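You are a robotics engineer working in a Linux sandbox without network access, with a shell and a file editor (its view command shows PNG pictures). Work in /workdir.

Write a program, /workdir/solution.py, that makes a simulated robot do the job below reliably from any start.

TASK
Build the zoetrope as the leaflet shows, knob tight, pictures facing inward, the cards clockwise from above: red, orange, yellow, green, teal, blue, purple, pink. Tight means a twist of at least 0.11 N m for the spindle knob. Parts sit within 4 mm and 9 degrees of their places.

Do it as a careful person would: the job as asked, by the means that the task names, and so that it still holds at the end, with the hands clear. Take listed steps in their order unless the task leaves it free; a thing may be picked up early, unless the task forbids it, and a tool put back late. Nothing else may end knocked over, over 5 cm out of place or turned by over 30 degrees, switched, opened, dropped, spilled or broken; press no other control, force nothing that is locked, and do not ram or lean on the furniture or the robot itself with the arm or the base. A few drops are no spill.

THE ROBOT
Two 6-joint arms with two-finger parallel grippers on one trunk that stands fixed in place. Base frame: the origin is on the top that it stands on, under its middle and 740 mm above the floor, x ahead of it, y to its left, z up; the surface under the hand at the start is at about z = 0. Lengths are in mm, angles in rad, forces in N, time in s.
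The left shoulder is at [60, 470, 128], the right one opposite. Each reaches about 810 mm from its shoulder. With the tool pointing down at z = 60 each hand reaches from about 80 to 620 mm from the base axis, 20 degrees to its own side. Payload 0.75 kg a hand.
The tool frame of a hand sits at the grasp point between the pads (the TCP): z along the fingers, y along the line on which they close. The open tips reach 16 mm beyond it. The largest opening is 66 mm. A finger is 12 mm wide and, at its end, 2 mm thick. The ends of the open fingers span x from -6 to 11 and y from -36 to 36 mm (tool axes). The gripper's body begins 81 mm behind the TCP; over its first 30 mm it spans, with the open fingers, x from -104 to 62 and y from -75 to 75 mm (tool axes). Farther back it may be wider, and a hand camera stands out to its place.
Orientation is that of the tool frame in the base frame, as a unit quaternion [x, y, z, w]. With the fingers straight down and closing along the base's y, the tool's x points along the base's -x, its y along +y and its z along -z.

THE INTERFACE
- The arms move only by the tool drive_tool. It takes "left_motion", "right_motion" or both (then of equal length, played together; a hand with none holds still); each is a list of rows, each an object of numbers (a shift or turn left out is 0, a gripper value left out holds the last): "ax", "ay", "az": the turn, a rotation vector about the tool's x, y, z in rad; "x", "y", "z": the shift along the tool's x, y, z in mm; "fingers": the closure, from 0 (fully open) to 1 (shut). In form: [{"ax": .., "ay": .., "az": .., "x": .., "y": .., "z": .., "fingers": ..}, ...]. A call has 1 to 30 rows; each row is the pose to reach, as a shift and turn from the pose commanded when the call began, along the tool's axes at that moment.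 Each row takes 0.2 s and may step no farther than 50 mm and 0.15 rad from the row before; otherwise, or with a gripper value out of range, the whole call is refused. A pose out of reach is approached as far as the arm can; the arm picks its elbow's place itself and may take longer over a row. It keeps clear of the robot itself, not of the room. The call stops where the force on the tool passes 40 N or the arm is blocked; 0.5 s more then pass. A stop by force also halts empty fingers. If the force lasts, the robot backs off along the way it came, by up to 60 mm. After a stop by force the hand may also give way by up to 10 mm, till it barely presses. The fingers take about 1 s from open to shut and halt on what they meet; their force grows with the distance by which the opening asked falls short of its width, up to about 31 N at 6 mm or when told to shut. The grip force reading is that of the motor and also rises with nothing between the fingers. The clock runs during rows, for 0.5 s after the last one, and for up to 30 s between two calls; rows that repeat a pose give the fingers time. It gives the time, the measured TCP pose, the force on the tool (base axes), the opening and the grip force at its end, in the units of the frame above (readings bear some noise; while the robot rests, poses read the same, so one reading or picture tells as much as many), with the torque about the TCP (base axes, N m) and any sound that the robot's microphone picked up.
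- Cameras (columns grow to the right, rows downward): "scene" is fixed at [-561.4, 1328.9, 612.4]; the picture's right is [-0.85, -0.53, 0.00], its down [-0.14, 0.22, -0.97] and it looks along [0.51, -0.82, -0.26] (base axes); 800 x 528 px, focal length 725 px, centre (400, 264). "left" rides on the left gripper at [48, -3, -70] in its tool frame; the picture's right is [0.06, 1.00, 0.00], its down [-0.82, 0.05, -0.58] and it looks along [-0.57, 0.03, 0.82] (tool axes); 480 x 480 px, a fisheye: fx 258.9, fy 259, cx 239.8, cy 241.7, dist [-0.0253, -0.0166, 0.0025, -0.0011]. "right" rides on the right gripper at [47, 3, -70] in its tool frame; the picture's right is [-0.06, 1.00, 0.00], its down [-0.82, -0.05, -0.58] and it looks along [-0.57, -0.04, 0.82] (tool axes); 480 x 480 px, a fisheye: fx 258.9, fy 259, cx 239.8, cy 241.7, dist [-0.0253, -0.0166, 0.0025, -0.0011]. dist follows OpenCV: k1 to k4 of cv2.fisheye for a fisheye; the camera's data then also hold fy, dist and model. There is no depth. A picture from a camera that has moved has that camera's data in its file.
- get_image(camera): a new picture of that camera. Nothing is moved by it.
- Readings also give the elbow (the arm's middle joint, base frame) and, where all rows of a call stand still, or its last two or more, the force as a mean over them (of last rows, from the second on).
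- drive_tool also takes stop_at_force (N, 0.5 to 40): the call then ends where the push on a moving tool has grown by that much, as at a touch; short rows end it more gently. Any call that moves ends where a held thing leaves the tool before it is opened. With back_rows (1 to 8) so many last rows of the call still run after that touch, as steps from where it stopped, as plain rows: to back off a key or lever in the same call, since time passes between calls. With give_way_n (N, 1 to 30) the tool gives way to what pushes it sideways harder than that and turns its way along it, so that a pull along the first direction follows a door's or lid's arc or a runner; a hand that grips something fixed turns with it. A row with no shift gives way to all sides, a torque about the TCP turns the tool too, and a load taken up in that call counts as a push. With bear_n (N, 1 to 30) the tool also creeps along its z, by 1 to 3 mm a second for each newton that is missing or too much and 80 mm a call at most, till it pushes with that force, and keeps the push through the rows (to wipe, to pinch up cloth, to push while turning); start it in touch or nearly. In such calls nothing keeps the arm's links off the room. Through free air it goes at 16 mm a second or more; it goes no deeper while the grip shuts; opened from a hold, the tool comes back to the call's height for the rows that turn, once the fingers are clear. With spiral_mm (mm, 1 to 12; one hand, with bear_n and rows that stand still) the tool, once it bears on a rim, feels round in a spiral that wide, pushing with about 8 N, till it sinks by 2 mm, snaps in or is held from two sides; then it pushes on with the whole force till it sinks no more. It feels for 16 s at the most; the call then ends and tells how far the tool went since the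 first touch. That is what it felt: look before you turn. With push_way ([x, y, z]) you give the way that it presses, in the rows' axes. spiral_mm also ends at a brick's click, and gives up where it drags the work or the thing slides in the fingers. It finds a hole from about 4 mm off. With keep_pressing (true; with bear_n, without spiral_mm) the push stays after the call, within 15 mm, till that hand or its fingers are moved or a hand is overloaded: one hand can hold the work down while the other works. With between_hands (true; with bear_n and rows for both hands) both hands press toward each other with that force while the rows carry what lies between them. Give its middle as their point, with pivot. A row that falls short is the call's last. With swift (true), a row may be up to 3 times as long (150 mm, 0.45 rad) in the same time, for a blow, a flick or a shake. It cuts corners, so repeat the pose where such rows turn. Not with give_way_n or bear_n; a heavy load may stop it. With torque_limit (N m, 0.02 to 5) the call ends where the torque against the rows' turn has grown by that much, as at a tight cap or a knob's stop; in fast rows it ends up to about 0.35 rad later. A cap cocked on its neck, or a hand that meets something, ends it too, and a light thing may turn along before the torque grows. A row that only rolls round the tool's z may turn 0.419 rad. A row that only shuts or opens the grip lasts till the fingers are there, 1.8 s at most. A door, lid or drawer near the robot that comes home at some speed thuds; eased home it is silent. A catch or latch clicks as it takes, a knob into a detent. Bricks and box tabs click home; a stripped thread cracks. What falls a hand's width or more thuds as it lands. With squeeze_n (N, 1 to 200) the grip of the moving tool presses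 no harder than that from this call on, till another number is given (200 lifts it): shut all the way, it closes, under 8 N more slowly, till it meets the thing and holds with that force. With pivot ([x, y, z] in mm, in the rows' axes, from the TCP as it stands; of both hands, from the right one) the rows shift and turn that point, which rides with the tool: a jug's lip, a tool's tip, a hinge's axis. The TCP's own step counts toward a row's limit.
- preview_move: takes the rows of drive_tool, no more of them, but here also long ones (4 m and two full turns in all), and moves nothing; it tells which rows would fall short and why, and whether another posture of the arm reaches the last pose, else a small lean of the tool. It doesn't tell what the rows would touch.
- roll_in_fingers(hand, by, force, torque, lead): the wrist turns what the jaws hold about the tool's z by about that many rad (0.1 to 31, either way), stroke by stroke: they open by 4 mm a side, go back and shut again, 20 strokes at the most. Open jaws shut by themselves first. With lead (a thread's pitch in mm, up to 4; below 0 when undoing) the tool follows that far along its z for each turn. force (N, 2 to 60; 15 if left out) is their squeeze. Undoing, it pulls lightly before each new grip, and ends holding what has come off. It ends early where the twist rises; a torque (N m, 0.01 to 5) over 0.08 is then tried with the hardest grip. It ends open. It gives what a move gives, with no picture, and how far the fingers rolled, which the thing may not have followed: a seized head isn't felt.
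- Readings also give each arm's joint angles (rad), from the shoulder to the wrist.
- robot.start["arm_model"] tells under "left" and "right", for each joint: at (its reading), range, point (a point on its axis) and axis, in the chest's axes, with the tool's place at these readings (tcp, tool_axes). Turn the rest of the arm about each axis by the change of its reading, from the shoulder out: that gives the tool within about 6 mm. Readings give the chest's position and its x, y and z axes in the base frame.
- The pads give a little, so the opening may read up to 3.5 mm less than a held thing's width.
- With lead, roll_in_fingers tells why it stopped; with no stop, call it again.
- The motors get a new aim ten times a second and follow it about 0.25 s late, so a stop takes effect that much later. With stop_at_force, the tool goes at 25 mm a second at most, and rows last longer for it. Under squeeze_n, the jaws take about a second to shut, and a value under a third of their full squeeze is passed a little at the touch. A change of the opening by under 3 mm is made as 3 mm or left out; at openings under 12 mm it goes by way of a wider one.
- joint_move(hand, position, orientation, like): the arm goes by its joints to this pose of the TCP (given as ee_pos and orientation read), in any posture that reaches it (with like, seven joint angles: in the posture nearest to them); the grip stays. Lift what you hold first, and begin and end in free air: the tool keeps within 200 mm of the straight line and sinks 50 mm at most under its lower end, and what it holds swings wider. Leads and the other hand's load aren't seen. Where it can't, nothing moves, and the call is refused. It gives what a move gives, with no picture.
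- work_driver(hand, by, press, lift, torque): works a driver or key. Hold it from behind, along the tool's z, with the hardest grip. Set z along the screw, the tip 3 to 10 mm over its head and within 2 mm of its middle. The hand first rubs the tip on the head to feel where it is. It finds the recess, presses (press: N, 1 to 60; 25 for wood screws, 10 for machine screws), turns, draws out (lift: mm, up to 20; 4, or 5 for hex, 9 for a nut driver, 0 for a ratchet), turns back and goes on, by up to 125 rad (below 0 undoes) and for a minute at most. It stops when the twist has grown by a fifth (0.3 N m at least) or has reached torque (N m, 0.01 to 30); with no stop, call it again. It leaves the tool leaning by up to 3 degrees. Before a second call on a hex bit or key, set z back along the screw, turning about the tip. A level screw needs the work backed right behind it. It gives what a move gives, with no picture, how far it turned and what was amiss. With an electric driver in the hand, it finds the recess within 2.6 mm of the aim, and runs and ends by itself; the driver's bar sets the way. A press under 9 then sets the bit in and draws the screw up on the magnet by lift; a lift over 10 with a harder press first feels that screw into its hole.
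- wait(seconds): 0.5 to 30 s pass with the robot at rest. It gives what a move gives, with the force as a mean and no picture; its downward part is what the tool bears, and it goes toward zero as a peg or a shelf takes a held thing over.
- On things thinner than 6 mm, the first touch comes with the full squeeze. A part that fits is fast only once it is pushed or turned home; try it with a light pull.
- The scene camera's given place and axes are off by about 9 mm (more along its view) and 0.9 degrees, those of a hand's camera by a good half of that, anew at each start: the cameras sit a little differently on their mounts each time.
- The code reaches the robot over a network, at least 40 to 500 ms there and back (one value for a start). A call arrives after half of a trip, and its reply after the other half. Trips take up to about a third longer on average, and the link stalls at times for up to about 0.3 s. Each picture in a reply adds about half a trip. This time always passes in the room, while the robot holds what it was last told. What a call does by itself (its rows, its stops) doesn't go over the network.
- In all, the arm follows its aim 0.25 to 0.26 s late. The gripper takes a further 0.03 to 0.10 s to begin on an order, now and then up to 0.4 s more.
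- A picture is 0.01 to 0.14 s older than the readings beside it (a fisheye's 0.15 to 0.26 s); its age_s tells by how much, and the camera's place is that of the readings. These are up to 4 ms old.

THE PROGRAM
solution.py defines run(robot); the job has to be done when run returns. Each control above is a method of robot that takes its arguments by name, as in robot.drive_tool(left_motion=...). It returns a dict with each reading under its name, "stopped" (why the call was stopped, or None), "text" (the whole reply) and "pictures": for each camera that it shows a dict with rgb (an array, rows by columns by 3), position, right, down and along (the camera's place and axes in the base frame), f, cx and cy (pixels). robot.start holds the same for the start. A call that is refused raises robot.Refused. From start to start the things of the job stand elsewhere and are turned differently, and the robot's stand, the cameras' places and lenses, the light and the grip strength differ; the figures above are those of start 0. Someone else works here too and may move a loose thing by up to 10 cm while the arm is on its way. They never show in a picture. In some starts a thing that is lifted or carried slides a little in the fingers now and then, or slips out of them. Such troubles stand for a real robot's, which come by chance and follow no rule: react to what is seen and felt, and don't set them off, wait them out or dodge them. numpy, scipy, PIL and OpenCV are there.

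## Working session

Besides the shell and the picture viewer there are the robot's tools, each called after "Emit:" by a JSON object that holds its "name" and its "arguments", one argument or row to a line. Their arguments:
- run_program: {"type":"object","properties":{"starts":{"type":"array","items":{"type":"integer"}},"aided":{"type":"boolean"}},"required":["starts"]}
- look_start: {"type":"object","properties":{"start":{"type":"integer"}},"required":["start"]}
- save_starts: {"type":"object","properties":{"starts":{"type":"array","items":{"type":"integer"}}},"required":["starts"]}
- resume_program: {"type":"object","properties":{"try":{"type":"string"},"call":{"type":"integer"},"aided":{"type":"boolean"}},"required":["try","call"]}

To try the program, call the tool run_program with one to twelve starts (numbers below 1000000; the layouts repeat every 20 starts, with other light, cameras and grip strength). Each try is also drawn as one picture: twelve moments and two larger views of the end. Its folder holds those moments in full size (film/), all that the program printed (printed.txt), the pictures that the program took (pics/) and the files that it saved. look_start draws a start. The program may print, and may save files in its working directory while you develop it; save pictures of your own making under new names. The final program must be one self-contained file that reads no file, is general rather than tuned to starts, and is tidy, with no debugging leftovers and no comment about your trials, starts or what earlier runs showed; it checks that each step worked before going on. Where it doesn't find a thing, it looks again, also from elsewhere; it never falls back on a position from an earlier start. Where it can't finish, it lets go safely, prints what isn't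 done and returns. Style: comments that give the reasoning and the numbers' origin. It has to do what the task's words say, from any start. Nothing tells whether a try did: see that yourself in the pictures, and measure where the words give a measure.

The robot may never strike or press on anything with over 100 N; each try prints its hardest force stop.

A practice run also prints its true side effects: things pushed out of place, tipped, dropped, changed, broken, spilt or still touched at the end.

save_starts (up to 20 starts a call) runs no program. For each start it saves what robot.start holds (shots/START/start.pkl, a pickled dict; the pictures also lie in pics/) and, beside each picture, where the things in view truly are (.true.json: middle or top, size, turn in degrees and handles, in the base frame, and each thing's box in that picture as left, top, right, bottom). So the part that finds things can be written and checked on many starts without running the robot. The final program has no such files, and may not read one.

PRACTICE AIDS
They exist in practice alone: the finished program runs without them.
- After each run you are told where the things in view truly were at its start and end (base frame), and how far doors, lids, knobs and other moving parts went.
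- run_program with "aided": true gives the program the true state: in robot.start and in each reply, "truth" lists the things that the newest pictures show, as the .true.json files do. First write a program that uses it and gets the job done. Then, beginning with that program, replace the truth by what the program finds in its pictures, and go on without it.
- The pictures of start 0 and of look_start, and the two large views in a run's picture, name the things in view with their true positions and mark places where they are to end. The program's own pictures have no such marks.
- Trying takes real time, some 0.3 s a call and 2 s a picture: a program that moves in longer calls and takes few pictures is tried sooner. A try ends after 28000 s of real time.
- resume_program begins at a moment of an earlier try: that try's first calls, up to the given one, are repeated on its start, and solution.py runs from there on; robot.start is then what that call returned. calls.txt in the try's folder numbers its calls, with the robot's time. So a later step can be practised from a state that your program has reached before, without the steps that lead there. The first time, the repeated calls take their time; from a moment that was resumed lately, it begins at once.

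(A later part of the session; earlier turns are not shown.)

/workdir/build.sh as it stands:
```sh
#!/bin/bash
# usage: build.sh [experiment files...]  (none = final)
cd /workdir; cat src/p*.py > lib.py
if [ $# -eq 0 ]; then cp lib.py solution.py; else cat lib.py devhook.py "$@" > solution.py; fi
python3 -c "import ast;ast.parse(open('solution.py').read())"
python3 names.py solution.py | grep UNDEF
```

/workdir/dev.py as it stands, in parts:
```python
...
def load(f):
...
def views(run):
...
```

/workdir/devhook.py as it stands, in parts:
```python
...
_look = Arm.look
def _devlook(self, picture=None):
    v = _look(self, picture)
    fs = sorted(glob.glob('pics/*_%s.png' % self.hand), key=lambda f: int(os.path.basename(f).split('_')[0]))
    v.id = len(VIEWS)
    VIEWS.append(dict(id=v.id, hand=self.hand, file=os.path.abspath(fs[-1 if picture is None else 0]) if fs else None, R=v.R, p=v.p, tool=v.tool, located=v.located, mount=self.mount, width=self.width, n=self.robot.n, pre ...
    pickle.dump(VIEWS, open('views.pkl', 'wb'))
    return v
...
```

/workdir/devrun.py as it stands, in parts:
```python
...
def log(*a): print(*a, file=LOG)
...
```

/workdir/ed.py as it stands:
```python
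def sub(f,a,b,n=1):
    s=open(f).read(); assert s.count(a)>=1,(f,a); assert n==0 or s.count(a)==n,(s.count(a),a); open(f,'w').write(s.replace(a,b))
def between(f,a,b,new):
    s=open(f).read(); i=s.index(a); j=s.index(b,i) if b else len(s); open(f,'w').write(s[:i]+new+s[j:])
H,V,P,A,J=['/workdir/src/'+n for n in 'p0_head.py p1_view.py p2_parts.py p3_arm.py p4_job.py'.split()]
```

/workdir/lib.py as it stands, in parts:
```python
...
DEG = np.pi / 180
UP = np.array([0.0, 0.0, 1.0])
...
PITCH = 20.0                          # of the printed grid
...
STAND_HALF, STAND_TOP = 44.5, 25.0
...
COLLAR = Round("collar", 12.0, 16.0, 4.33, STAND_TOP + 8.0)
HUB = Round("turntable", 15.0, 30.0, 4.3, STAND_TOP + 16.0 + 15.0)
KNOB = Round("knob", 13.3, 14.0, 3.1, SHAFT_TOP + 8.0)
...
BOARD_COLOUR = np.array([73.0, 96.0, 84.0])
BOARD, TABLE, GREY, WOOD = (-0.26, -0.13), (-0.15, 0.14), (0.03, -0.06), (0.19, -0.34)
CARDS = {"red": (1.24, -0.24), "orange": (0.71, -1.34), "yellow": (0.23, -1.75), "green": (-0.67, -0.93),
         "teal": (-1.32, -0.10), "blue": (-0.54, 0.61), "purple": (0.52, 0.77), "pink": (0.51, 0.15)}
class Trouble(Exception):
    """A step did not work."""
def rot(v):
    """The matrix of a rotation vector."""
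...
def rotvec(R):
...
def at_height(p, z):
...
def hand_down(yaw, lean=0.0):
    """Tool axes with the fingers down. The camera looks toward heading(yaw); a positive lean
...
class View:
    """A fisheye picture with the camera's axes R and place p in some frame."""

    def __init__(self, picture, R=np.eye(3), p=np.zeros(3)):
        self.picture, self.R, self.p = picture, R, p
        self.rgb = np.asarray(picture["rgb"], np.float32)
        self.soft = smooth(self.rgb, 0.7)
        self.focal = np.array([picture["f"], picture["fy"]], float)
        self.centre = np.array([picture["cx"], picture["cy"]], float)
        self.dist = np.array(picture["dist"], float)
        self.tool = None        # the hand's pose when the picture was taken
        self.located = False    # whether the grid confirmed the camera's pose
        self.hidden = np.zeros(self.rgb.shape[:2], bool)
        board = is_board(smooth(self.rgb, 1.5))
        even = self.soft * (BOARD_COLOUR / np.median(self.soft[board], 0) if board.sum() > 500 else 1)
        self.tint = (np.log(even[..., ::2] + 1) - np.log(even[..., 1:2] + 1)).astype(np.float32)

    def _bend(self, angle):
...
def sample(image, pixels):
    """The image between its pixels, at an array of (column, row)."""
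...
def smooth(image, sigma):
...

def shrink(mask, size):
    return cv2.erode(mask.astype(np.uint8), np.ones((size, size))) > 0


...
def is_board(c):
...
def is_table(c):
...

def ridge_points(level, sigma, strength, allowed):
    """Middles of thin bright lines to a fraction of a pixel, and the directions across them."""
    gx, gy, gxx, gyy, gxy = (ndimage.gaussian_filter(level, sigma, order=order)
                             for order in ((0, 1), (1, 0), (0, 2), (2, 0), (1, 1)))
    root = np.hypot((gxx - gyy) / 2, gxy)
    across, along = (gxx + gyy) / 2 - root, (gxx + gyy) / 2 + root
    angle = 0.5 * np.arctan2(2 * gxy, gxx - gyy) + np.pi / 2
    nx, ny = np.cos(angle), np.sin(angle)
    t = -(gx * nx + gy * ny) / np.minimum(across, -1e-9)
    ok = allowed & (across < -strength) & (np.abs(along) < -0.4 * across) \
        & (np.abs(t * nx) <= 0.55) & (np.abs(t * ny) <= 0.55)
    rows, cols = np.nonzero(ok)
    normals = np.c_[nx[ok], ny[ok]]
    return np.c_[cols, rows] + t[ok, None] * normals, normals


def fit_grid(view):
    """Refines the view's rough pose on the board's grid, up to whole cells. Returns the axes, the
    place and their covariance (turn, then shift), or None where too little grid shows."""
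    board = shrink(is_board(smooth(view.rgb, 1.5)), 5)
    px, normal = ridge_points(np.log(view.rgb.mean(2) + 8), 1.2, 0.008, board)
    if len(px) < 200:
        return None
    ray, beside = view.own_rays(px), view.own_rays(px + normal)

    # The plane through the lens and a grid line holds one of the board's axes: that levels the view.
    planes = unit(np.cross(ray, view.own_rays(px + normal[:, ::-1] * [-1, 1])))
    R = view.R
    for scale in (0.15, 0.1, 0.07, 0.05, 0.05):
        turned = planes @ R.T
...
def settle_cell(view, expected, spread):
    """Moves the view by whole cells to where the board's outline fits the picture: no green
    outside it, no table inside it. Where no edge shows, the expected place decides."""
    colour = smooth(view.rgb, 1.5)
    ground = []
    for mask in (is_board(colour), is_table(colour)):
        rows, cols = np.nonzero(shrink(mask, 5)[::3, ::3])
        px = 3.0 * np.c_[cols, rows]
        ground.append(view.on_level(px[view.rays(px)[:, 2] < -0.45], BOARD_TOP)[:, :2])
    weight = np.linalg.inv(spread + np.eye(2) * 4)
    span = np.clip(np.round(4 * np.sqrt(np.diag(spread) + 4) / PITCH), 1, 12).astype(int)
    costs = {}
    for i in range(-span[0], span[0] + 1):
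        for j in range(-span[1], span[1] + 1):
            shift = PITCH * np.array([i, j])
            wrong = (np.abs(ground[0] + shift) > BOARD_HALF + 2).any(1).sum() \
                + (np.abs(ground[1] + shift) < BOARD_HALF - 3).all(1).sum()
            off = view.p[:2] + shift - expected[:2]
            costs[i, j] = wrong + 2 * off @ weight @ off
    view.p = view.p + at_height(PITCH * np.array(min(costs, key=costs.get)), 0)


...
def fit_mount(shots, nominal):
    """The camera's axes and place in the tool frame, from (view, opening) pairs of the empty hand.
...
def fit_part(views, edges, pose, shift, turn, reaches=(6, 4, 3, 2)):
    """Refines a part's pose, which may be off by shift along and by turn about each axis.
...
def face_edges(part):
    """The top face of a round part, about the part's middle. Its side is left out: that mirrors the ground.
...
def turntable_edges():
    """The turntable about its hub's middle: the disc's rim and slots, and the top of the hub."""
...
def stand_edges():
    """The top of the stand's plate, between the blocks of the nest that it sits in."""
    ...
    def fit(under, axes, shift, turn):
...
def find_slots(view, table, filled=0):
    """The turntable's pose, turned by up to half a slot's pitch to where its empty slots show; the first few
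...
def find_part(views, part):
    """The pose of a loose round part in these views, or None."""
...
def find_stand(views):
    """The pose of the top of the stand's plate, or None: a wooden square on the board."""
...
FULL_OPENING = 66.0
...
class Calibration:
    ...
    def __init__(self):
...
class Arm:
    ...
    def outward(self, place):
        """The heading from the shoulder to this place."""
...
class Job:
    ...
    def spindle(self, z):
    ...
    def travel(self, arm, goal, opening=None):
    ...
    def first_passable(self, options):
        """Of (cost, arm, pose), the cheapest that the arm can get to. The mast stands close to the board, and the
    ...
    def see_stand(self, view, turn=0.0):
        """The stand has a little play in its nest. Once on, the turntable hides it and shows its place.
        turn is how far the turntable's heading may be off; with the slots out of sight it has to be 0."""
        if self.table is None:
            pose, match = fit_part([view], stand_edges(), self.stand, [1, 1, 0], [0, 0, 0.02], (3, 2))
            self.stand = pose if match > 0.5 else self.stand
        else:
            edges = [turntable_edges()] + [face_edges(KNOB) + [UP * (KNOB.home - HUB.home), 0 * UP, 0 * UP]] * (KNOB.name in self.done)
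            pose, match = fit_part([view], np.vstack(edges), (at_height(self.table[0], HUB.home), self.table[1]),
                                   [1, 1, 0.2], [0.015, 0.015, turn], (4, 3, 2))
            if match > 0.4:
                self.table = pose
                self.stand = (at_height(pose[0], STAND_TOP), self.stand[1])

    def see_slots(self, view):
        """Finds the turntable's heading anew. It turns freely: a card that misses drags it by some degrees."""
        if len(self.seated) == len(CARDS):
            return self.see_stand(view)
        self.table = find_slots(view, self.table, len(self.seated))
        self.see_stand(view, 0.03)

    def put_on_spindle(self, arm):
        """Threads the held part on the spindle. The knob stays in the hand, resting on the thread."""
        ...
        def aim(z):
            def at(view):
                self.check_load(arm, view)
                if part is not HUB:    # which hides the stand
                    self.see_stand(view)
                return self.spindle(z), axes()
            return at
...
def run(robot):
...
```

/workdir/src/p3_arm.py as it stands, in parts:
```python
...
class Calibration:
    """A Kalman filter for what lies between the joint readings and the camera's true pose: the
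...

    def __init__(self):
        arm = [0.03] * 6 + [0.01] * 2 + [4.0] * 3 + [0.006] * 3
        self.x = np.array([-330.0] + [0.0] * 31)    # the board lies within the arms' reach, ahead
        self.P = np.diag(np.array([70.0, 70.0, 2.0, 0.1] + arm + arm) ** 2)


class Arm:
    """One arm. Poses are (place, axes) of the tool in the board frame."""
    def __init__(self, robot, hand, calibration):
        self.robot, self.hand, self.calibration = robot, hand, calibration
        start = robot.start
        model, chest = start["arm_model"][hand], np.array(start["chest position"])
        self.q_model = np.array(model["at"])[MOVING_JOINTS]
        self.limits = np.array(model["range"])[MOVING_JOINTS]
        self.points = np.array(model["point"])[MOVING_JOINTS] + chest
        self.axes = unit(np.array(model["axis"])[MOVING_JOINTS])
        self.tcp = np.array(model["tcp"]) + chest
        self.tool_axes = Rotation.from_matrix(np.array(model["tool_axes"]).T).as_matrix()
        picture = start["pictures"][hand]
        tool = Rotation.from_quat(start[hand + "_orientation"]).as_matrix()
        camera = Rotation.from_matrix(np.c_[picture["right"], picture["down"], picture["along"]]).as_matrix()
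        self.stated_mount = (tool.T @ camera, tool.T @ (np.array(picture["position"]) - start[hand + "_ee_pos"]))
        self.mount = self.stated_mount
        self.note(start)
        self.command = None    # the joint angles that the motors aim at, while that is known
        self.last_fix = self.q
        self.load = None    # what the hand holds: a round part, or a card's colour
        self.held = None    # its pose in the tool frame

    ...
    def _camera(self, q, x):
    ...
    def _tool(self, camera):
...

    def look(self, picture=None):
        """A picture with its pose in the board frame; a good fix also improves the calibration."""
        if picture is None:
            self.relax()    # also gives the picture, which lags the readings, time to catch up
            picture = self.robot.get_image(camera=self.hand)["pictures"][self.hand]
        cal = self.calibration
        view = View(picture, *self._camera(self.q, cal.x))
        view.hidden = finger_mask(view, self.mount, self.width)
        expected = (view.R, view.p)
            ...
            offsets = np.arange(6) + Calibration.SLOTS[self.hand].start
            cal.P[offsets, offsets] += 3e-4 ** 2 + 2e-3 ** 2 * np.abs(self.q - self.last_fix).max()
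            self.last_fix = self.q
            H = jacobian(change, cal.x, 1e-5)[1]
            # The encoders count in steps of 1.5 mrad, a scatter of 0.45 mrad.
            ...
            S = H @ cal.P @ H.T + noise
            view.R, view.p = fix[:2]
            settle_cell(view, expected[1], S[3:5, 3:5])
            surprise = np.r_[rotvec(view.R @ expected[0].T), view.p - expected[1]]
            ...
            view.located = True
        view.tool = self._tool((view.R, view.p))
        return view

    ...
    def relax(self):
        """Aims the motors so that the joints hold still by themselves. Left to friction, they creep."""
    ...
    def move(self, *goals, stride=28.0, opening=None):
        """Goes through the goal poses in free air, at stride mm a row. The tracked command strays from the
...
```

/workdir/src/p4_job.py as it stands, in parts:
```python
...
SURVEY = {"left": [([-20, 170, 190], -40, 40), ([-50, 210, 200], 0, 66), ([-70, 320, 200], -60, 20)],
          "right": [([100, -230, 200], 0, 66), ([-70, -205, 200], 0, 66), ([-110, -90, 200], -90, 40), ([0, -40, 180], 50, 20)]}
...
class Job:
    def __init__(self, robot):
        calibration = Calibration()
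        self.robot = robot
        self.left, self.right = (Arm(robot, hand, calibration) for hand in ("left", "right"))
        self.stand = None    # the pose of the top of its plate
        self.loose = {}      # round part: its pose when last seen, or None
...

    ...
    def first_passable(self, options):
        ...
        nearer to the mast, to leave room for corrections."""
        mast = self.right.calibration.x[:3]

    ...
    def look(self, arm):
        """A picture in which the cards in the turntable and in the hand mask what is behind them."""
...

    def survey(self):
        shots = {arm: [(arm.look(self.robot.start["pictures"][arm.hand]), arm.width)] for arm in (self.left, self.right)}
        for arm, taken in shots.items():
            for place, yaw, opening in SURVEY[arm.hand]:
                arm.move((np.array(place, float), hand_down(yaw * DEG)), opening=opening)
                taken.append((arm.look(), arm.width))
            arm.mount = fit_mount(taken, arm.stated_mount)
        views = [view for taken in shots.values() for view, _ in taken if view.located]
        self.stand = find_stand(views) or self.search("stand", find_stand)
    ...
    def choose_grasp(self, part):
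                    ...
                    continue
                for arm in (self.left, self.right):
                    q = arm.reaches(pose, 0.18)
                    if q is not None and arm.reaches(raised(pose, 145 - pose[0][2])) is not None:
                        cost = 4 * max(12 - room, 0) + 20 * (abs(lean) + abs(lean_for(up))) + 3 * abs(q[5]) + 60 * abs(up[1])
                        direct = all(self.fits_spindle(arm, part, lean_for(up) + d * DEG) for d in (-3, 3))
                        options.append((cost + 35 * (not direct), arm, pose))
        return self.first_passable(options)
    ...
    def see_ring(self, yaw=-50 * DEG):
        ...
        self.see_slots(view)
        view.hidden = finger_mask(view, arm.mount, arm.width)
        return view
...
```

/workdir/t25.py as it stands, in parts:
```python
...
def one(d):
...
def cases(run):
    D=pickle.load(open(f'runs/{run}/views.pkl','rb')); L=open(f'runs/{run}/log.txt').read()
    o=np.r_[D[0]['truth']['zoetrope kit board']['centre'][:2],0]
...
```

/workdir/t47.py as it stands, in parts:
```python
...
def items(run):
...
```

```bash
cd /workdir; rm -rf src_035; cp -r src src_035; cp lib.py lib_035.py; grep -n "is_board\|is_table\|BOARD_COLOUR\|\.look(" src/*.py; nproc; cat > e.py <<'E'
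from ed import *
sub(V,'''    def __init__(self, picture, R=np.eye(3), p=np.zeros(3)):
        self.picture, self.R, self.p = picture, R, p
''','''    def __init__(self, picture, R, p, balance=1.0):
        self.R, self.p = R, p
''')
sub(V,'''        board = is_board(smooth(self.rgb, 1.5))
        even = self.soft * (BOARD_COLOUR / np.median(self.soft[board], 0) if board.sum() > 500 else 1)
        self.tint = (np.log(even[..., ::2] + 1) - np.log(even[..., 1:2] + 1)).astype(np.float32)
''','''        # A camera's cast shifts all tints by up to 0.11, and nothing else lies within 0.29 of the board's.
        # Where no board shows, the balance of the camera's last picture is kept.
        blurred = smooth(self.rgb, 1.5)
        for _ in range(2):
            self.board = patches(blurred * balance, BOARD, 0.15)
            if self.board.sum() > 2000:
                balance = BOARD_COLOUR / np.median(self.soft[self.board], 0)
        self.balance, self.tint = balance, tint_of(self.soft * balance)
        self.table = patches(blurred * balance, TABLE, 0.12)
''')
between(V,'def shrink(mask, size):','def ridge_points','''def tint_of(rgb):
    """Colours are told by the ratios of their channels, which exposure and shadows leave alone."""
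    return (np.log(rgb[..., ::2] + 1) - np.log(rgb[..., 1:2] + 1)).astype(np.float32)


def patches(rgb, tint, within):
    """The areas of this tint, without their borders and without what is too dark to have one."""
    mask = (np.linalg.norm(tint_of(rgb) - np.float32(tint), axis=2) < within) & (rgb[..., 1] > 25)
    return cv2.erode(mask.astype(np.uint8), np.ones((5, 5))) > 0


''')
sub(V,'''    board = shrink(is_board(smooth(view.rgb, 1.5)), 5)
    px, normal = ridge_points(np.log(view.rgb.mean(2) + 8), 1.2, 0.008, board)
''','''    px, normal = ridge_points(np.log(view.rgb.mean(2) + 8), 1.2, 0.008, view.board)
''')
sub(V,'''    outside it, no table inside it. Where no edge shows, the expected place decides."""
    colour = smooth(view.rgb, 1.5)
    ground = []
    for mask in (is_board(colour), is_table(colour)):
        rows, cols = np.nonzero(shrink(mask, 5)[::3, ::3])
''','''    outside it, no table inside it. Where no edge shows, the expected place decides, if it is known
    well enough. Returns whether one cell is clearly the best."""
    ground = []
    for mask in (view.board, view.table):
        rows, cols = np.nonzero(mask[::3, ::3])
''')
sub(V,'''    view.p = view.p + at_height(PITCH * np.array(min(costs, key=costs.get)), 0)
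''','''    best, second = sorted(costs, key=costs.get)[:2]
    view.p = view.p + at_height(PITCH * np.array(best), 0)
    view.dbg = (costs[best], costs[second], best, second)
    return costs[second] - costs[best] > 15
''')
E
python3 e.py; ./build.sh devrun.py; cat > t53.py <<'E'
from dev import *
import lib; from lib import *
from multiprocessing import Pool
np.set_printoptions(precision=1,suppress=True,linewidth=200)
cv2.setNumThreads(1)
def f(s):
    S=pickle.load(open(f'shots/{s}/start.pkl','rb'))
    T={}
    for c in ('scene','left','right'):
        for th in json.load(open(f'shots/{s}/pics/000_{c}.true.json'))['things']: T[th['name']]=th
    o=np.r_[T['zoetrope kit board']['centre'][:2],0]
    out=[]
    for h in ('left','right'):
        pic=S['pictures'][h]; p=np.array(pic['position']); v=View(pic,np.c_[pic['right'],pic['down'],pic['along']],p+[-330,0,0])
        e=v.p; fix=fit_grid(v)
        if fix is None: out.append((s,h,None)); continue
        v.R,v.p=fix[:2]; ok=settle_cell(v,e,np.eye(2)*75**2)
        out.append((s,h,ok,v.p-(p-o),v.dbg))
    return out
with Pool() as p: R=sum(p.map(f,sorted(map(int,os.listdir('shots')))),[])
for r in R:
    if r[2] is None or not r[2] or np.abs(r[3]).max()>18 or r[4][1]-r[4][0]<60 or r[4][0]>30: print(r)
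print(len(R),np.percentile([r[4][1]-r[4][0] for r in R if r[2] is not None],[0,5,25,50]))
E
time python3 t53.py
```

```text
src/p0_head.py:44:BOARD_COLOUR = np.array([73.0, 96.0, 84.0])
src/p1_view.py:20:        board = is_board(smooth(self.rgb, 1.5))
src/p1_view.py:21:        even = self.soft * (BOARD_COLOUR / np.median(self.soft[board], 0) if board.sum() > 500 else 1)
src/p1_view.py:96:def is_board(c):
src/p1_view.py:101:def is_table(c):
src/p1_view.py:124:    board = shrink(is_board(smooth(view.rgb, 1.5)), 5)
src/p1_view.py:191:    for mask in (is_board(colour), is_table(colour)):
src/p4_job.py:113:        view = arm.look()
src/p4_job.py:130:            view = self.look(arm)
src/p4_job.py:156:        shots = {arm: [(arm.look(self.robot.start["pictures"][arm.hand]), arm.width)] for arm in (self.left, self.right)}
src/p4_job.py:160:                taken.append((arm.look(), arm.width))
src/p4_job.py:181:            found = find([self.look(arm)])
src/p4_job.py:233:                view = self.look(arm)
src/p4_job.py:302:        view = self.look(arm)
src/p4_job.py:362:        view = self.look(arm)
src/p4_job.py:402:            self.height_on_spindle(self.look(arm), part)
src/p4_job.py:410:        view = self.look(arm)
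src/p4_job.py:455:                height = self.height_on_spindle(self.look(arm), KNOB)
src/p4_job.py:492:        view = self.look(arm)
src/p4_job.py:542:        self.look(arm)
src/p4_job.py:577:        view = self.look(arm)
src/p4_job.py:584:        view = self.look(arm)
src/p4_job.py:620:        self.look(arm)
2
(0, 'left', np.True_, array([8.5, 9.7, 6.9]), (np.float64(1.2564083676641675), np.float64(36.23278825622475), (0, 3), (0, 4)))
(2, 'left', np.True_, array([-2. ,  0.6, -5.4]), (np.float64(1.1916116057809107), np.float64(38.03803843096287), (1, 2), (1, 3)))
(3, 'left', np.True_, array([-5.7, -2.4, -7.3]), (np.float64(5.9701646404210855), np.float64(36.77418370221722), (-1, 2), (-1, 3)))
(10, 'left', np.True_, array([-3.5, -2.6,  7.3]), (np.float64(0.9302090532602769), np.float64(31.73204454561239), (-1, 2), (-1, 3)))
(12, 'left', np.True_, array([-2.5,  3.7,  7.5]), (np.float64(1.1363278288083782), np.float64(28.0277086749036), (-1, 3), (-1, 4)))
(16, 'left', np.True_, array([ 1.1, 10.4,  2.3]), (np.float64(3.644206055755989), np.float64(36.63067324456304), (2, 3), (2, 4)))
(100, 'left', np.True_, array([8.1, 9. , 3.9]), (np.float64(1.2290142449423207), np.float64(33.19505141686859), (0, 3), (0, 4)))
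(112, 'left', np.True_, array([2.2, 4. , 2.7]), (np.float64(1.0876449112468747), np.float64(18.983489720586565), (-1, 3), (-1, 4)))
(500, 'left', np.True_, array([ 7.6, 12.1, -2.5]), (np.float64(1.3628243534104878), np.float64(41.37265724541141), (-1, 3), (-1, 4)))
(502, 'left', np.True_, array([-2.5, -0.6,  5.7]), (np.float64(1.1425820899458188), np.float64(31.97275927496199), (1, 2), (1, 3)))
(503, 'left', np.True_, array([-0.8, -1.3, -6.6]), (np.float64(4.935307859840147), np.float64(45.7558018663107), (-1, 2), (-1, 3)))
(510, 'left', np.True_, array([-5. , -6.1, -0.2]), (np.float64(0.8428049705918897), np.float64(26.594852084256726), (-1, 2), (-1, 3)))
(512, 'left', np.True_, array([-1.6,  4. ,  4. ]), (np.float64(1.1343562138887808), np.float64(30.029819647717467), (-1, 3), (-1, 4)))
(516, 'left', np.True_, array([-0.4,  9. , 14. ]), (np.float64(1.5498940103014809), np.float64(40.5165278442272), (2, 3), (2, 4)))
(518, 'left', np.True_, array([ 5.2, -5.1, -9.5]), (np.float64(1.1766589252982542), np.float64(59.94310533485365), (2, 2), (2, 3)))
(520, 'left', np.True_, array([0. , 2.2, 6.6]), (np.float64(1.0450936346455504), np.float64(40.914360837778545), (-1, 3), (-1, 4)))
(522, 'left', np.True_, array([1.2, 1.3, 9.5]), (np.float64(1.293000347955401), np.float64(29.150655244811585), (2, 3), (2, 4)))
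(523, 'left', np.True_, array([ 4.2, -0.1, -8.3]), (np.float64(3.9172710416289744), np.float64(19.75442694086624), (-1, 2), (-1, 3)))
(530, 'left', np.True_, array([-5.4, -2.5, -4.2]), (np.float64(0.9639703886932461), np.float64(38.7676530447534), (-1, 2), (-1, 3)))
(532, 'left', np.True_, array([ 7.2,  2.3, -5.7]), (np.float64(0.9776278942904707), np.float64(24.39010734791031), (-1, 3), (-1, 2)))
(536, 'left', np.True_, array([ 7.9,  3.4, -2.4]), (np.float64(1.54065596740093), np.float64(41.4274317874544), (2, 3), (2, 4)))
(538, 'left', np.True_, array([2.9, 0.6, 2.1]), (np.float64(1.3072611320731753), np.float64(58.15474784072633), (2, 2), (2, 3)))
(540, 'left', np.True_, array([ 5.5, 10.7, -2.5]), (np.float64(2.319586565304491), np.float64(25.309518327952322), (-1, 3), (-1, 4)))
(542, 'left', np.True_, array([-4.6,  0.2, -0.4]), (np.float64(1.128285345137355), np.float64(36.96993425213144), (1, 2), (1, 3)))
(543, 'left', np.True_, array([-4.7, -1.5, -6.1]), (np.float64(3.98428039185183), np.float64(31.801621023689773), (-1, 2), (-1, 3)))
(550, 'left', np.True_, array([-10.5,  -4.1,  -0.2]), (np.float64(1.0055476139348662), np.float64(28.786173196212083), (-1, 2), (-1, 3)))
(550, 'right', np.True_, array([-0.2, -7.3, 20. ]), (np.float64(1.7356744526088463), np.float64(132.4705283328035), (-1, 2), (-1, 3)))
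(552, 'left', np.False_, array([9.4, 3.6, 1.8]), (np.float64(1.0082394590580082), np.float64(15.897588116178717), (0, 3), (0, 4)))
(556, 'left', np.True_, array([5. , 2.3, 3.3]), (np.float64(2.4222949015947703), np.float64(35.29408037906448), (2, 3), (2, 4)))
(558, 'left', np.True_, array([ 0.9, -3.2, -8.9]), (np.float64(1.1297501423182201), np.float64(58.92291226351375), (2, 2), (2, 3)))
168 [ 14.9  27.8  88.5 108.7]
real	0m22.997s
user	0m42.403s
sys	0m1.038s
```

```bash
cd /workdir; cat > e.py <<'E'
from ed import *
sub(V,'''    view.dbg = (costs[best], costs[second], best, second)
    return costs[second] - costs[best] > 15
''','''    return costs[second] - costs[best] > 25    # samples: a strip of one cell at the picture's rim has about 30
''')
sub(A,'''    def __init__(self):
        arm = [0.03]''','''    def __init__(self):
        self.forget()

    def forget(self):
        arm = [0.03]''')
sub(A,'''        self.mount = self.stated_mount
''','''        self.mount = self.stated_mount
        self.balance = 1.0    # the gains that undo the camera's colour cast
''')
between(A,'    def look(self, picture=None):','        view.hidden = finger_mask','''    def look(self):
        """A picture with its pose in the board frame; a good fix also improves the calibration."""
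        self.relax()    # also gives the picture, which lags the readings, time to catch up
        cal = self.calibration
        view = View(self.robot.get_image(camera=self.hand)["pictures"][self.hand], *self._camera(self.q, cal.x), self.balance)
        self.balance = view.balance
''')
between(A,'''            settle_cell(view, expected[1], S[3:5, 3:5])''','''        view.tool = self._tool(''','''            view.located = settle_cell(view, expected[1], S[3:5, 3:5])
        if view.located:
            gain = cal.P @ H.T @ np.linalg.inv(S)
            cal.x = cal.x + gain @ np.r_[rotvec(view.R @ expected[0].T), view.p - expected[1]]
            cal.P = cal.P - gain @ S @ gain.T
        else:
            view.R, view.p = expected
''')
sub(J,'''        calibration = Calibration()
        self.robot = robot
        self.left, self.right = (Arm(robot, hand, calibration) for hand in ("left", "right"))
''','''        self.robot, self.calibration = robot, Calibration()
        self.left, self.right = (Arm(robot, hand, self.calibration) for hand in ("left", "right"))
''')
sub(J,'mast = self.right.calibration.x[:3]','mast = self.calibration.x[:3]')
between(J,'    def survey(self):','        for arm, taken in shots.items():','''    def survey(self):
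        """Calibrates the arms from scratch and finds the kit."""
        self.calibration.forget()
        shots = {arm: [(arm.look(), arm.width)] for arm in (self.right, self.left)}
''')
sub(J,'''        for arm, taken in shots.items():
            for place, yaw, opening in SURVEY[arm.hand]:
                arm.move((np.array(place, float), hand_down(yaw * DEG)), opening=opening)
                taken.append((arm.look(), arm.width))
            arm.mount = fit_mount(taken, arm.stated_mount)
''','''        for arm in (self.left, self.right):
            for place, yaw, opening in SURVEY[arm.hand]:
                arm.move((np.array(place, float), hand_down(yaw * DEG)), opening=opening)
                shots[arm].append((arm.look(), arm.width))
            arm.mount = fit_mount(shots[arm], arm.stated_mount)
''')
E
python3 e.py; sed -n '/def survey/,/def search/p' src/p4_job.py; sed -n '/def look/,/--- moving/p' src/p3_arm.py; grep -h "see_stand" runs/035_start113/log.txt | head -5
```

```text
    def survey(self):
        """Calibrates the arms from scratch and finds the kit."""
        self.calibration.forget()
        shots = {arm: [(arm.look(), arm.width)] for arm in (self.right, self.left)}
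        for arm in (self.left, self.right):
            for place, yaw, opening in SURVEY[arm.hand]:
                arm.move((np.array(place, float), hand_down(yaw * DEG)), opening=opening)
                shots[arm].append((arm.look(), arm.width))
            arm.mount = fit_mount(shots[arm], arm.stated_mount)
        views = [view for taken in shots.values() for view, _ in taken if view.located]
        self.stand = find_stand(views) or self.search("stand", find_stand)
        for colour in CARDS:
            top = find_card(views, colour)
            self.holders[colour] = self.search(colour + " card", lambda v: find_card(v, colour)) if top is None else top
        self.loose = {part: find_part(views, part) for part in (COLLAR, HUB, KNOB)}

    def search(self, name, find, near=np.zeros(3)):
    def look(self):
        """A picture with its pose in the board frame; a good fix also improves the calibration."""
        self.relax()    # also gives the picture, which lags the readings, time to catch up
        cal = self.calibration
        view = View(self.robot.get_image(camera=self.hand)["pictures"][self.hand], *self._camera(self.q, cal.x), self.balance)
        self.balance = view.balance
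        view.hidden = finger_mask(view, self.mount, self.width)
        expected = (view.R, view.p)

        def change(x):
            R, p = self._camera(self.q, x)
            return np.r_[rotvec(R @ expected[0].T), p - expected[1]]

        fix = fit_grid(view)
        if fix is not None:
            # The joint offsets wander by a mrad or so with posture and load.
            offsets = np.arange(6) + Calibration.SLOTS[self.hand].start
            cal.P[offsets, offsets] += 3e-4 ** 2 + 2e-3 ** 2 * np.abs(self.q - self.last_fix).max()
            self.last_fix = self.q
            H = jacobian(change, cal.x, 1e-5)[1]
            # The encoders count in steps of 1.5 mrad, a scatter of 0.45 mrad.
            noise = fix[2] + H[:, offsets] @ H[:, offsets].T * 6e-4 ** 2 + np.diag([5e-4] * 3 + [0.1] * 3) ** 2
            S = H @ cal.P @ H.T + noise
            view.R, view.p = fix[:2]
            view.located = settle_cell(view, expected[1], S[3:5, 3:5])
        if view.located:
            gain = cal.P @ H.T @ np.linalg.inv(S)
            cal.x = cal.x + gain @ np.r_[rotvec(view.R @ expected[0].T), view.p - expected[1]]
            cal.P = cal.P - gain @ S @ gain.T
        else:
            view.R, view.p = expected
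        view.tool = self._tool((view.R, view.p))
        return view

    # --- moving ---
      see_stand v13 -> None [9.84, -0.21] 
      see_stand v14 -> None [9.8, -0.17] 
      see_stand v15 -> None [9.82, -0.19] 
      see_stand v16 -> None [9.8, -0.22] 
      see_stand v17 -> None [9.79, -0.25] 
```

```bash
cd /workdir; cat > e.py <<'E'
from ed import *
sub(J,'''        shots = {arm: [(arm.look(), arm.width)] for arm in (self.right, self.left)}
        for arm in (self.left, self.right):
            for place, yaw, opening in SURVEY[arm.hand]:
                arm.move((np.array(place, float), hand_down(yaw * DEG)), opening=opening)
''','''        shots = {arm: [(arm.look(), arm.width)] for arm in (self.right, self.left)}
        for arm in (self.left, self.right):
            for place, yaw, opening in SURVEY[arm.hand]:
                self.travel(arm, (np.array(place, float), hand_down(yaw * DEG)), opening)
''')
sub(J,'''        self.loose = {part: find_part(views, part) for part in (COLLAR, HUB, KNOB)}
''','''        self.loose = {part: find_part(views, part) for part in (COLLAR, HUB, KNOB)}
        for arm in (self.right, self.left):    # a hand that has mistaken its cell of the grid sees the stand 20 mm off
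            above = [(lean, arm, (self.spindle(170), hand_down(arm.outward(self.stand[0]), lean))) for lean in (0, 0.25, 0.5)]
            self.travel(*self.first_passable(above), FULL_OPENING)
            if not self.see_stand(self.look(arm)):
                raise Trouble(f"the {arm.hand} hand does not see the stand where it should be")
''')
sub(J,'''        turn is how far the turntable's heading may be off; with the slots out of sight it has to be 0."""
''','''        turn is how far the turntable's heading may be off; with the slots out of sight it has to be 0.
        Returns whether it shows where it is expected."""
''')
between(J,'''            self.stand = pose if match > 0.5 else self.stand''','''    def see_slots(''','''            if match > 0.5:
                self.stand = pose
            return match > 0.5
        edges = [turntable_edges()] + [face_edges(KNOB) + [UP * (KNOB.home - HUB.home), 0 * UP, 0 * UP]] * (KNOB.name in self.done)
        pose, match = fit_part([view], np.vstack(edges), (at_height(self.table[0], HUB.home), self.table[1]),
                               [1, 1, 0.2], [0.015, 0.015, turn], (4, 3, 2))
        if match > 0.4:
            self.table, self.stand = pose, (at_height(pose[0], STAND_TOP), self.stand[1])
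        return match > 0.4

''')
s=open('devhook.py').read()
s=s.replace('''def _devlook(self, picture=None):
    v = _look(self, picture)''','''def _devlook(self):
    v = _look(self)''').replace("fs[-1 if picture is None else 0]","fs[-1]")
open('devhook.py','w').write(s)
E
python3 e.py; ./build.sh devrun.py; cat > t54.py <<'E'
from t25 import *
from multiprocessing import Pool
cv2.setNumThreads(1)
def f(run):
    D=pickle.load(open(f'{run}/views.pkl','rb')); L=open(f'{run}/log.txt').read()
    b=L[L.index('mount collar'):L.index('CHECKPOINT room')]; out=[]
    for i,x,y in re.findall(r'see_stand v(\d+) -> None \[(\S+), (\S+)\]',b):
        v=one(D[int(i)]); m=[fit_part([v],stand_edges(),(np.array([float(x)+dx,float(y)+dy,25]),np.eye(3)),[1,1,0],[0,0,.02],(3,2))[1] for dx,dy in ((0,0),(20,0),(0,20),(0,-20),(-20,0))]
        out.append('%.2f/%.2f'%(m[0],max(m[1:])))
    return run,out
with Pool() as p:
    for r in p.map(f,sorted(glob.glob('runs/035_*'))): print(*r)
E
python3 t54.py
```

```text
runs/035_start112 ['0.03/0.24', '0.01/0.18', '0.00/0.20', '0.02/0.31', '0.25/0.26']
runs/035_start113 ['0.85/0.51', '0.93/0.60', '0.94/0.56', '0.93/0.58', '0.94/0.57', '0.92/0.65', '0.97/0.57']
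runs/035_start114 ['0.91/0.58', '0.87/0.55', '0.90/0.54', '0.87/0.56', '0.96/0.54']
runs/035_start115 ['0.85/0.56', '0.82/0.58', '0.82/0.51', '0.83/0.55', '0.81/0.55', '0.95/0.60']
runs/035_start116 ['0.82/0.59', '0.78/0.53', '0.96/0.51']
runs/035_start117 ['0.84/0.51', '0.83/0.54', '0.85/0.57', '0.85/0.64', '0.84/0.57', '0.89/0.54', '0.96/0.52']
runs/035_start118 ['0.95/0.59', '0.91/0.68', '0.97/0.49']
runs/035_start119 ['0.86/0.53', '0.86/0.58', '0.88/0.52', '0.88/0.51', '0.88/0.58', '0.88/0.53', '0.99/0.61']
runs/035_start120 ['0.87/0.61', '0.85/0.59', '0.84/0.64', '0.85/0.63', '0.96/0.55']
runs/035_start121 ['0.78/0.57', '0.73/0.61', '0.87/0.56']
runs/035_start124 ['0.87/0.53', '0.84/0.53', '0.84/0.52', '0.96/0.53']
runs/035_start126 ['0.93/0.57', '0.85/0.61', '0.84/0.56', '0.98/0.57']
```

```bash
cd /workdir; cat > e.py <<'E'
from ed import *
sub(J,'''        for arm in (self.right, self.left):    # a hand that has mistaken its cell of the grid sees the stand 20 mm off
''','''        # To a hand that has mistaken its cell of the grid, two of the stand's four sides would still fit.
        for arm in (self.right, self.left):
''')
sub(J,'if not self.see_stand(self.look(arm)):','if self.see_stand(self.look(arm)) < 0.7:')
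sub(J,'Returns whether it shows where it is expected.','Returns how well it fits where it is expected, from 0 to 1.')
sub(J,'''            if match > 0.5:
                self.stand = pose
            return match > 0.5
''','''            self.stand = pose if match > 0.5 else self.stand
            return match
''')
sub(J,'''        return match > 0.4
''','''        return match
''')
sub(J,'''                if part is not HUB:    # which hides the stand
                    self.see_stand(view)
''','''                if part is not HUB and self.see_stand(view) < 0.4 and part is COLLAR:    # the held turntable hides the stand
                    self.stand = find_stand([view]) or self.stand
                    raise Trouble("the stand is not where it was")
''')
sub(J,'''            return self.see_stand(view)
        self.table = (self.spindle(HUB.home), np.eye(3))
        self.see_slots(view)
''','''            self.see_stand(view)
        else:
            self.table = (self.spindle(HUB.home), np.eye(3))
            self.see_slots(view)
''')
sub(J,'''        if len(self.seated) == len(CARDS):
            return self.see_stand(view)
        self.table = find_slots(view, self.table, len(self.seated))
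        self.see_stand(view, 0.03)
''','''        empty = len(self.seated) < len(CARDS)
        if empty:
            self.table = find_slots(view, self.table, len(self.seated))
        self.see_stand(view, 0.03 * empty)
''')
E
python3 e.py; ./build.sh devrun.py; cat > t55.py <<'E'
from dev import *
import lib, lib_035 as old, random
from multiprocessing import Pool
np.set_printoptions(precision=2,suppress=True,linewidth=200)
cv2.setNumThreads(1)
def f(run):
    D=pickle.load(open(f'{run}/views.pkl','rb')); out=[]; random.seed(1); bal={}
    for d in D[:2]+random.sample(D[2:],min(45,len(D)-2)):
        pic=load(d['file']); R=lib.rot(np.random.randn(3)*.002)@d['R']; p=d['p']+np.random.randn(3)*.8
        a=old.View(pic,R,p); b=lib.View(pic,R,p,bal.get(d['hand'],1.)); bal[d['hand']]=b.balance
        fa,fb=old.fit_grid(a),lib.fit_grid(b); ok=None; sh=0
        if fb is not None:
            b.R,b.p=fb[:2]; ok=lib.settle_cell(b,p,np.eye(2)*2.); sh=np.abs(b.p-fb[1]).max()
        out.append((run[-3:],d['id'],fa is not None,fb is not None,ok,sh,np.abs(fa[1]-fb[1]).max() if fa and fb else np.nan,np.abs(np.median((a.tint-b.tint).reshape(-1,2),0)).max(),b.board.sum()))
    return out
with Pool() as p: R=sum(p.map(f,sorted(glob.glob('runs/035_*'))),[])
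for r in R:
    if r[2]!=r[3] or r[4] is not None and not r[4] or r[5]>0 and r[0]!='112' or r[6]>.4 or r[7]>.02: print(r)
print(len(R),sum(r[2] for r in R),sum(r[3] for r in R),np.nanpercentile([r[6] for r in R],[50,90,99]))
E
time python3 t55.py
```

```text
('112', 126, True, True, np.False_, np.float64(20.0), np.float64(0.09066239846166013), np.float32(0.0017366707), np.int64(13761))
('112', 3, True, True, np.False_, np.float64(20.0), np.float64(0.016615887349672676), np.float32(0.0028825477), np.int64(31835))
('112', 50, True, True, np.False_, np.float64(20.0), np.float64(0.04210588946114058), np.float32(0.0017867982), np.int64(13752))
('112', 69, True, True, np.False_, np.float64(20.0), np.float64(0.04334591270190913), np.float32(0.0018343925), np.int64(13562))
('113', 180, True, True, np.True_, np.float64(0.0), np.float64(0.005684109969394058), np.float32(0.0750407), np.int64(25354))
('114', 197, True, True, np.True_, np.float64(0.0), np.float64(0.03408365982841133), np.float32(0.037398987), np.int64(15852))
('114', 196, True, True, np.True_, np.float64(0.0), np.float64(0.024877049804516105), np.float32(0.04730516), np.int64(16272))
('114', 203, True, True, np.True_, np.float64(0.0), np.float64(0.013682552296330641), np.float32(0.038571835), np.int64(17456))
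('114', 215, True, True, np.True_, np.float64(0.0), np.float64(0.15430897649241615), np.float32(0.022255141), np.int64(17689))
('114', 157, True, True, np.True_, np.float64(0.0), np.float64(0.0419870635572579), np.float32(0.04363453), np.int64(17816))
('114', 198, True, True, np.True_, np.float64(0.0), np.float64(0.02422807454681397), np.float32(0.033765353), np.int64(15834))
('114', 180, True, True, np.True_, np.float64(0.0), np.float64(0.06178334363833926), np.float32(0.020702643), np.int64(17219))
('114', 153, True, True, np.True_, np.float64(0.0), np.float64(0.020064960896547746), np.float32(0.028674088), np.int64(18452))
('115', 197, True, True, np.True_, np.float64(0.0), np.float64(0.07343562144064641), np.float32(0.048967235), np.int64(20833))
('115', 196, True, True, np.True_, np.float64(0.0), np.float64(0.02254407143445647), np.float32(0.044317696), np.int64(19915))
('115', 203, True, True, np.True_, np.float64(0.0), np.float64(0.036101144118214634), np.float32(0.04782018), np.int64(22969))
('115', 198, True, True, np.True_, np.float64(0.0), np.float64(0.05627036217247827), np.float32(0.048621), np.int64(21280))
('115', 216, True, True, np.True_, np.float64(0.0), np.float64(0.08578698756699055), np.float32(0.0393671), np.int64(15917))
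('115', 195, True, True, np.True_, np.float64(0.0), np.float64(0.06592707123265384), np.float32(0.022931296), np.int64(19078))
('117', 147, True, True, np.True_, np.float64(0.0), np.float64(0.038851715139784915), np.float32(0.023478473), np.int64(17465))
('117', 196, True, True, np.True_, np.float64(0.0), np.float64(0.04398203619079766), np.float32(0.025275685), np.int64(19212))
('118', 26, False, False, None, 0, nan, np.float32(0.02282043), np.int64(5496))
('119', 160, True, True, np.True_, np.float64(0.0), np.float64(0.07142164725071609), np.float32(0.021379242), np.int64(16970))
('121', 158, True, True, np.True_, np.float64(0.0), np.float64(0.0328663257952968), np.float32(0.021022933), np.int64(17701))
('124', 32, True, True, np.True_, np.float64(0.0), np.float64(0.007337278067353736), np.float32(0.022270888), np.int64(11555))
('124', 180, False, False, None, 0, nan, np.float32(0.03613598), np.int64(2474))
('124', 193, True, True, np.True_, np.float64(0.0), np.float64(0.14690896407391563), np.float32(0.0644901), np.int64(19440))
('126', 168, True, True, np.True_, np.float64(0.0), np.float64(0.018853444551083953), np.float32(0.027545925), np.int64(16006))
('126', 193, False, False, None, 0, nan, np.float32(0.035634153), np.int64(1419))
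564 561 561 [0.01 0.04 0.14]
real	0m46.574s
user	1m23.833s
sys	0m6.296s
```

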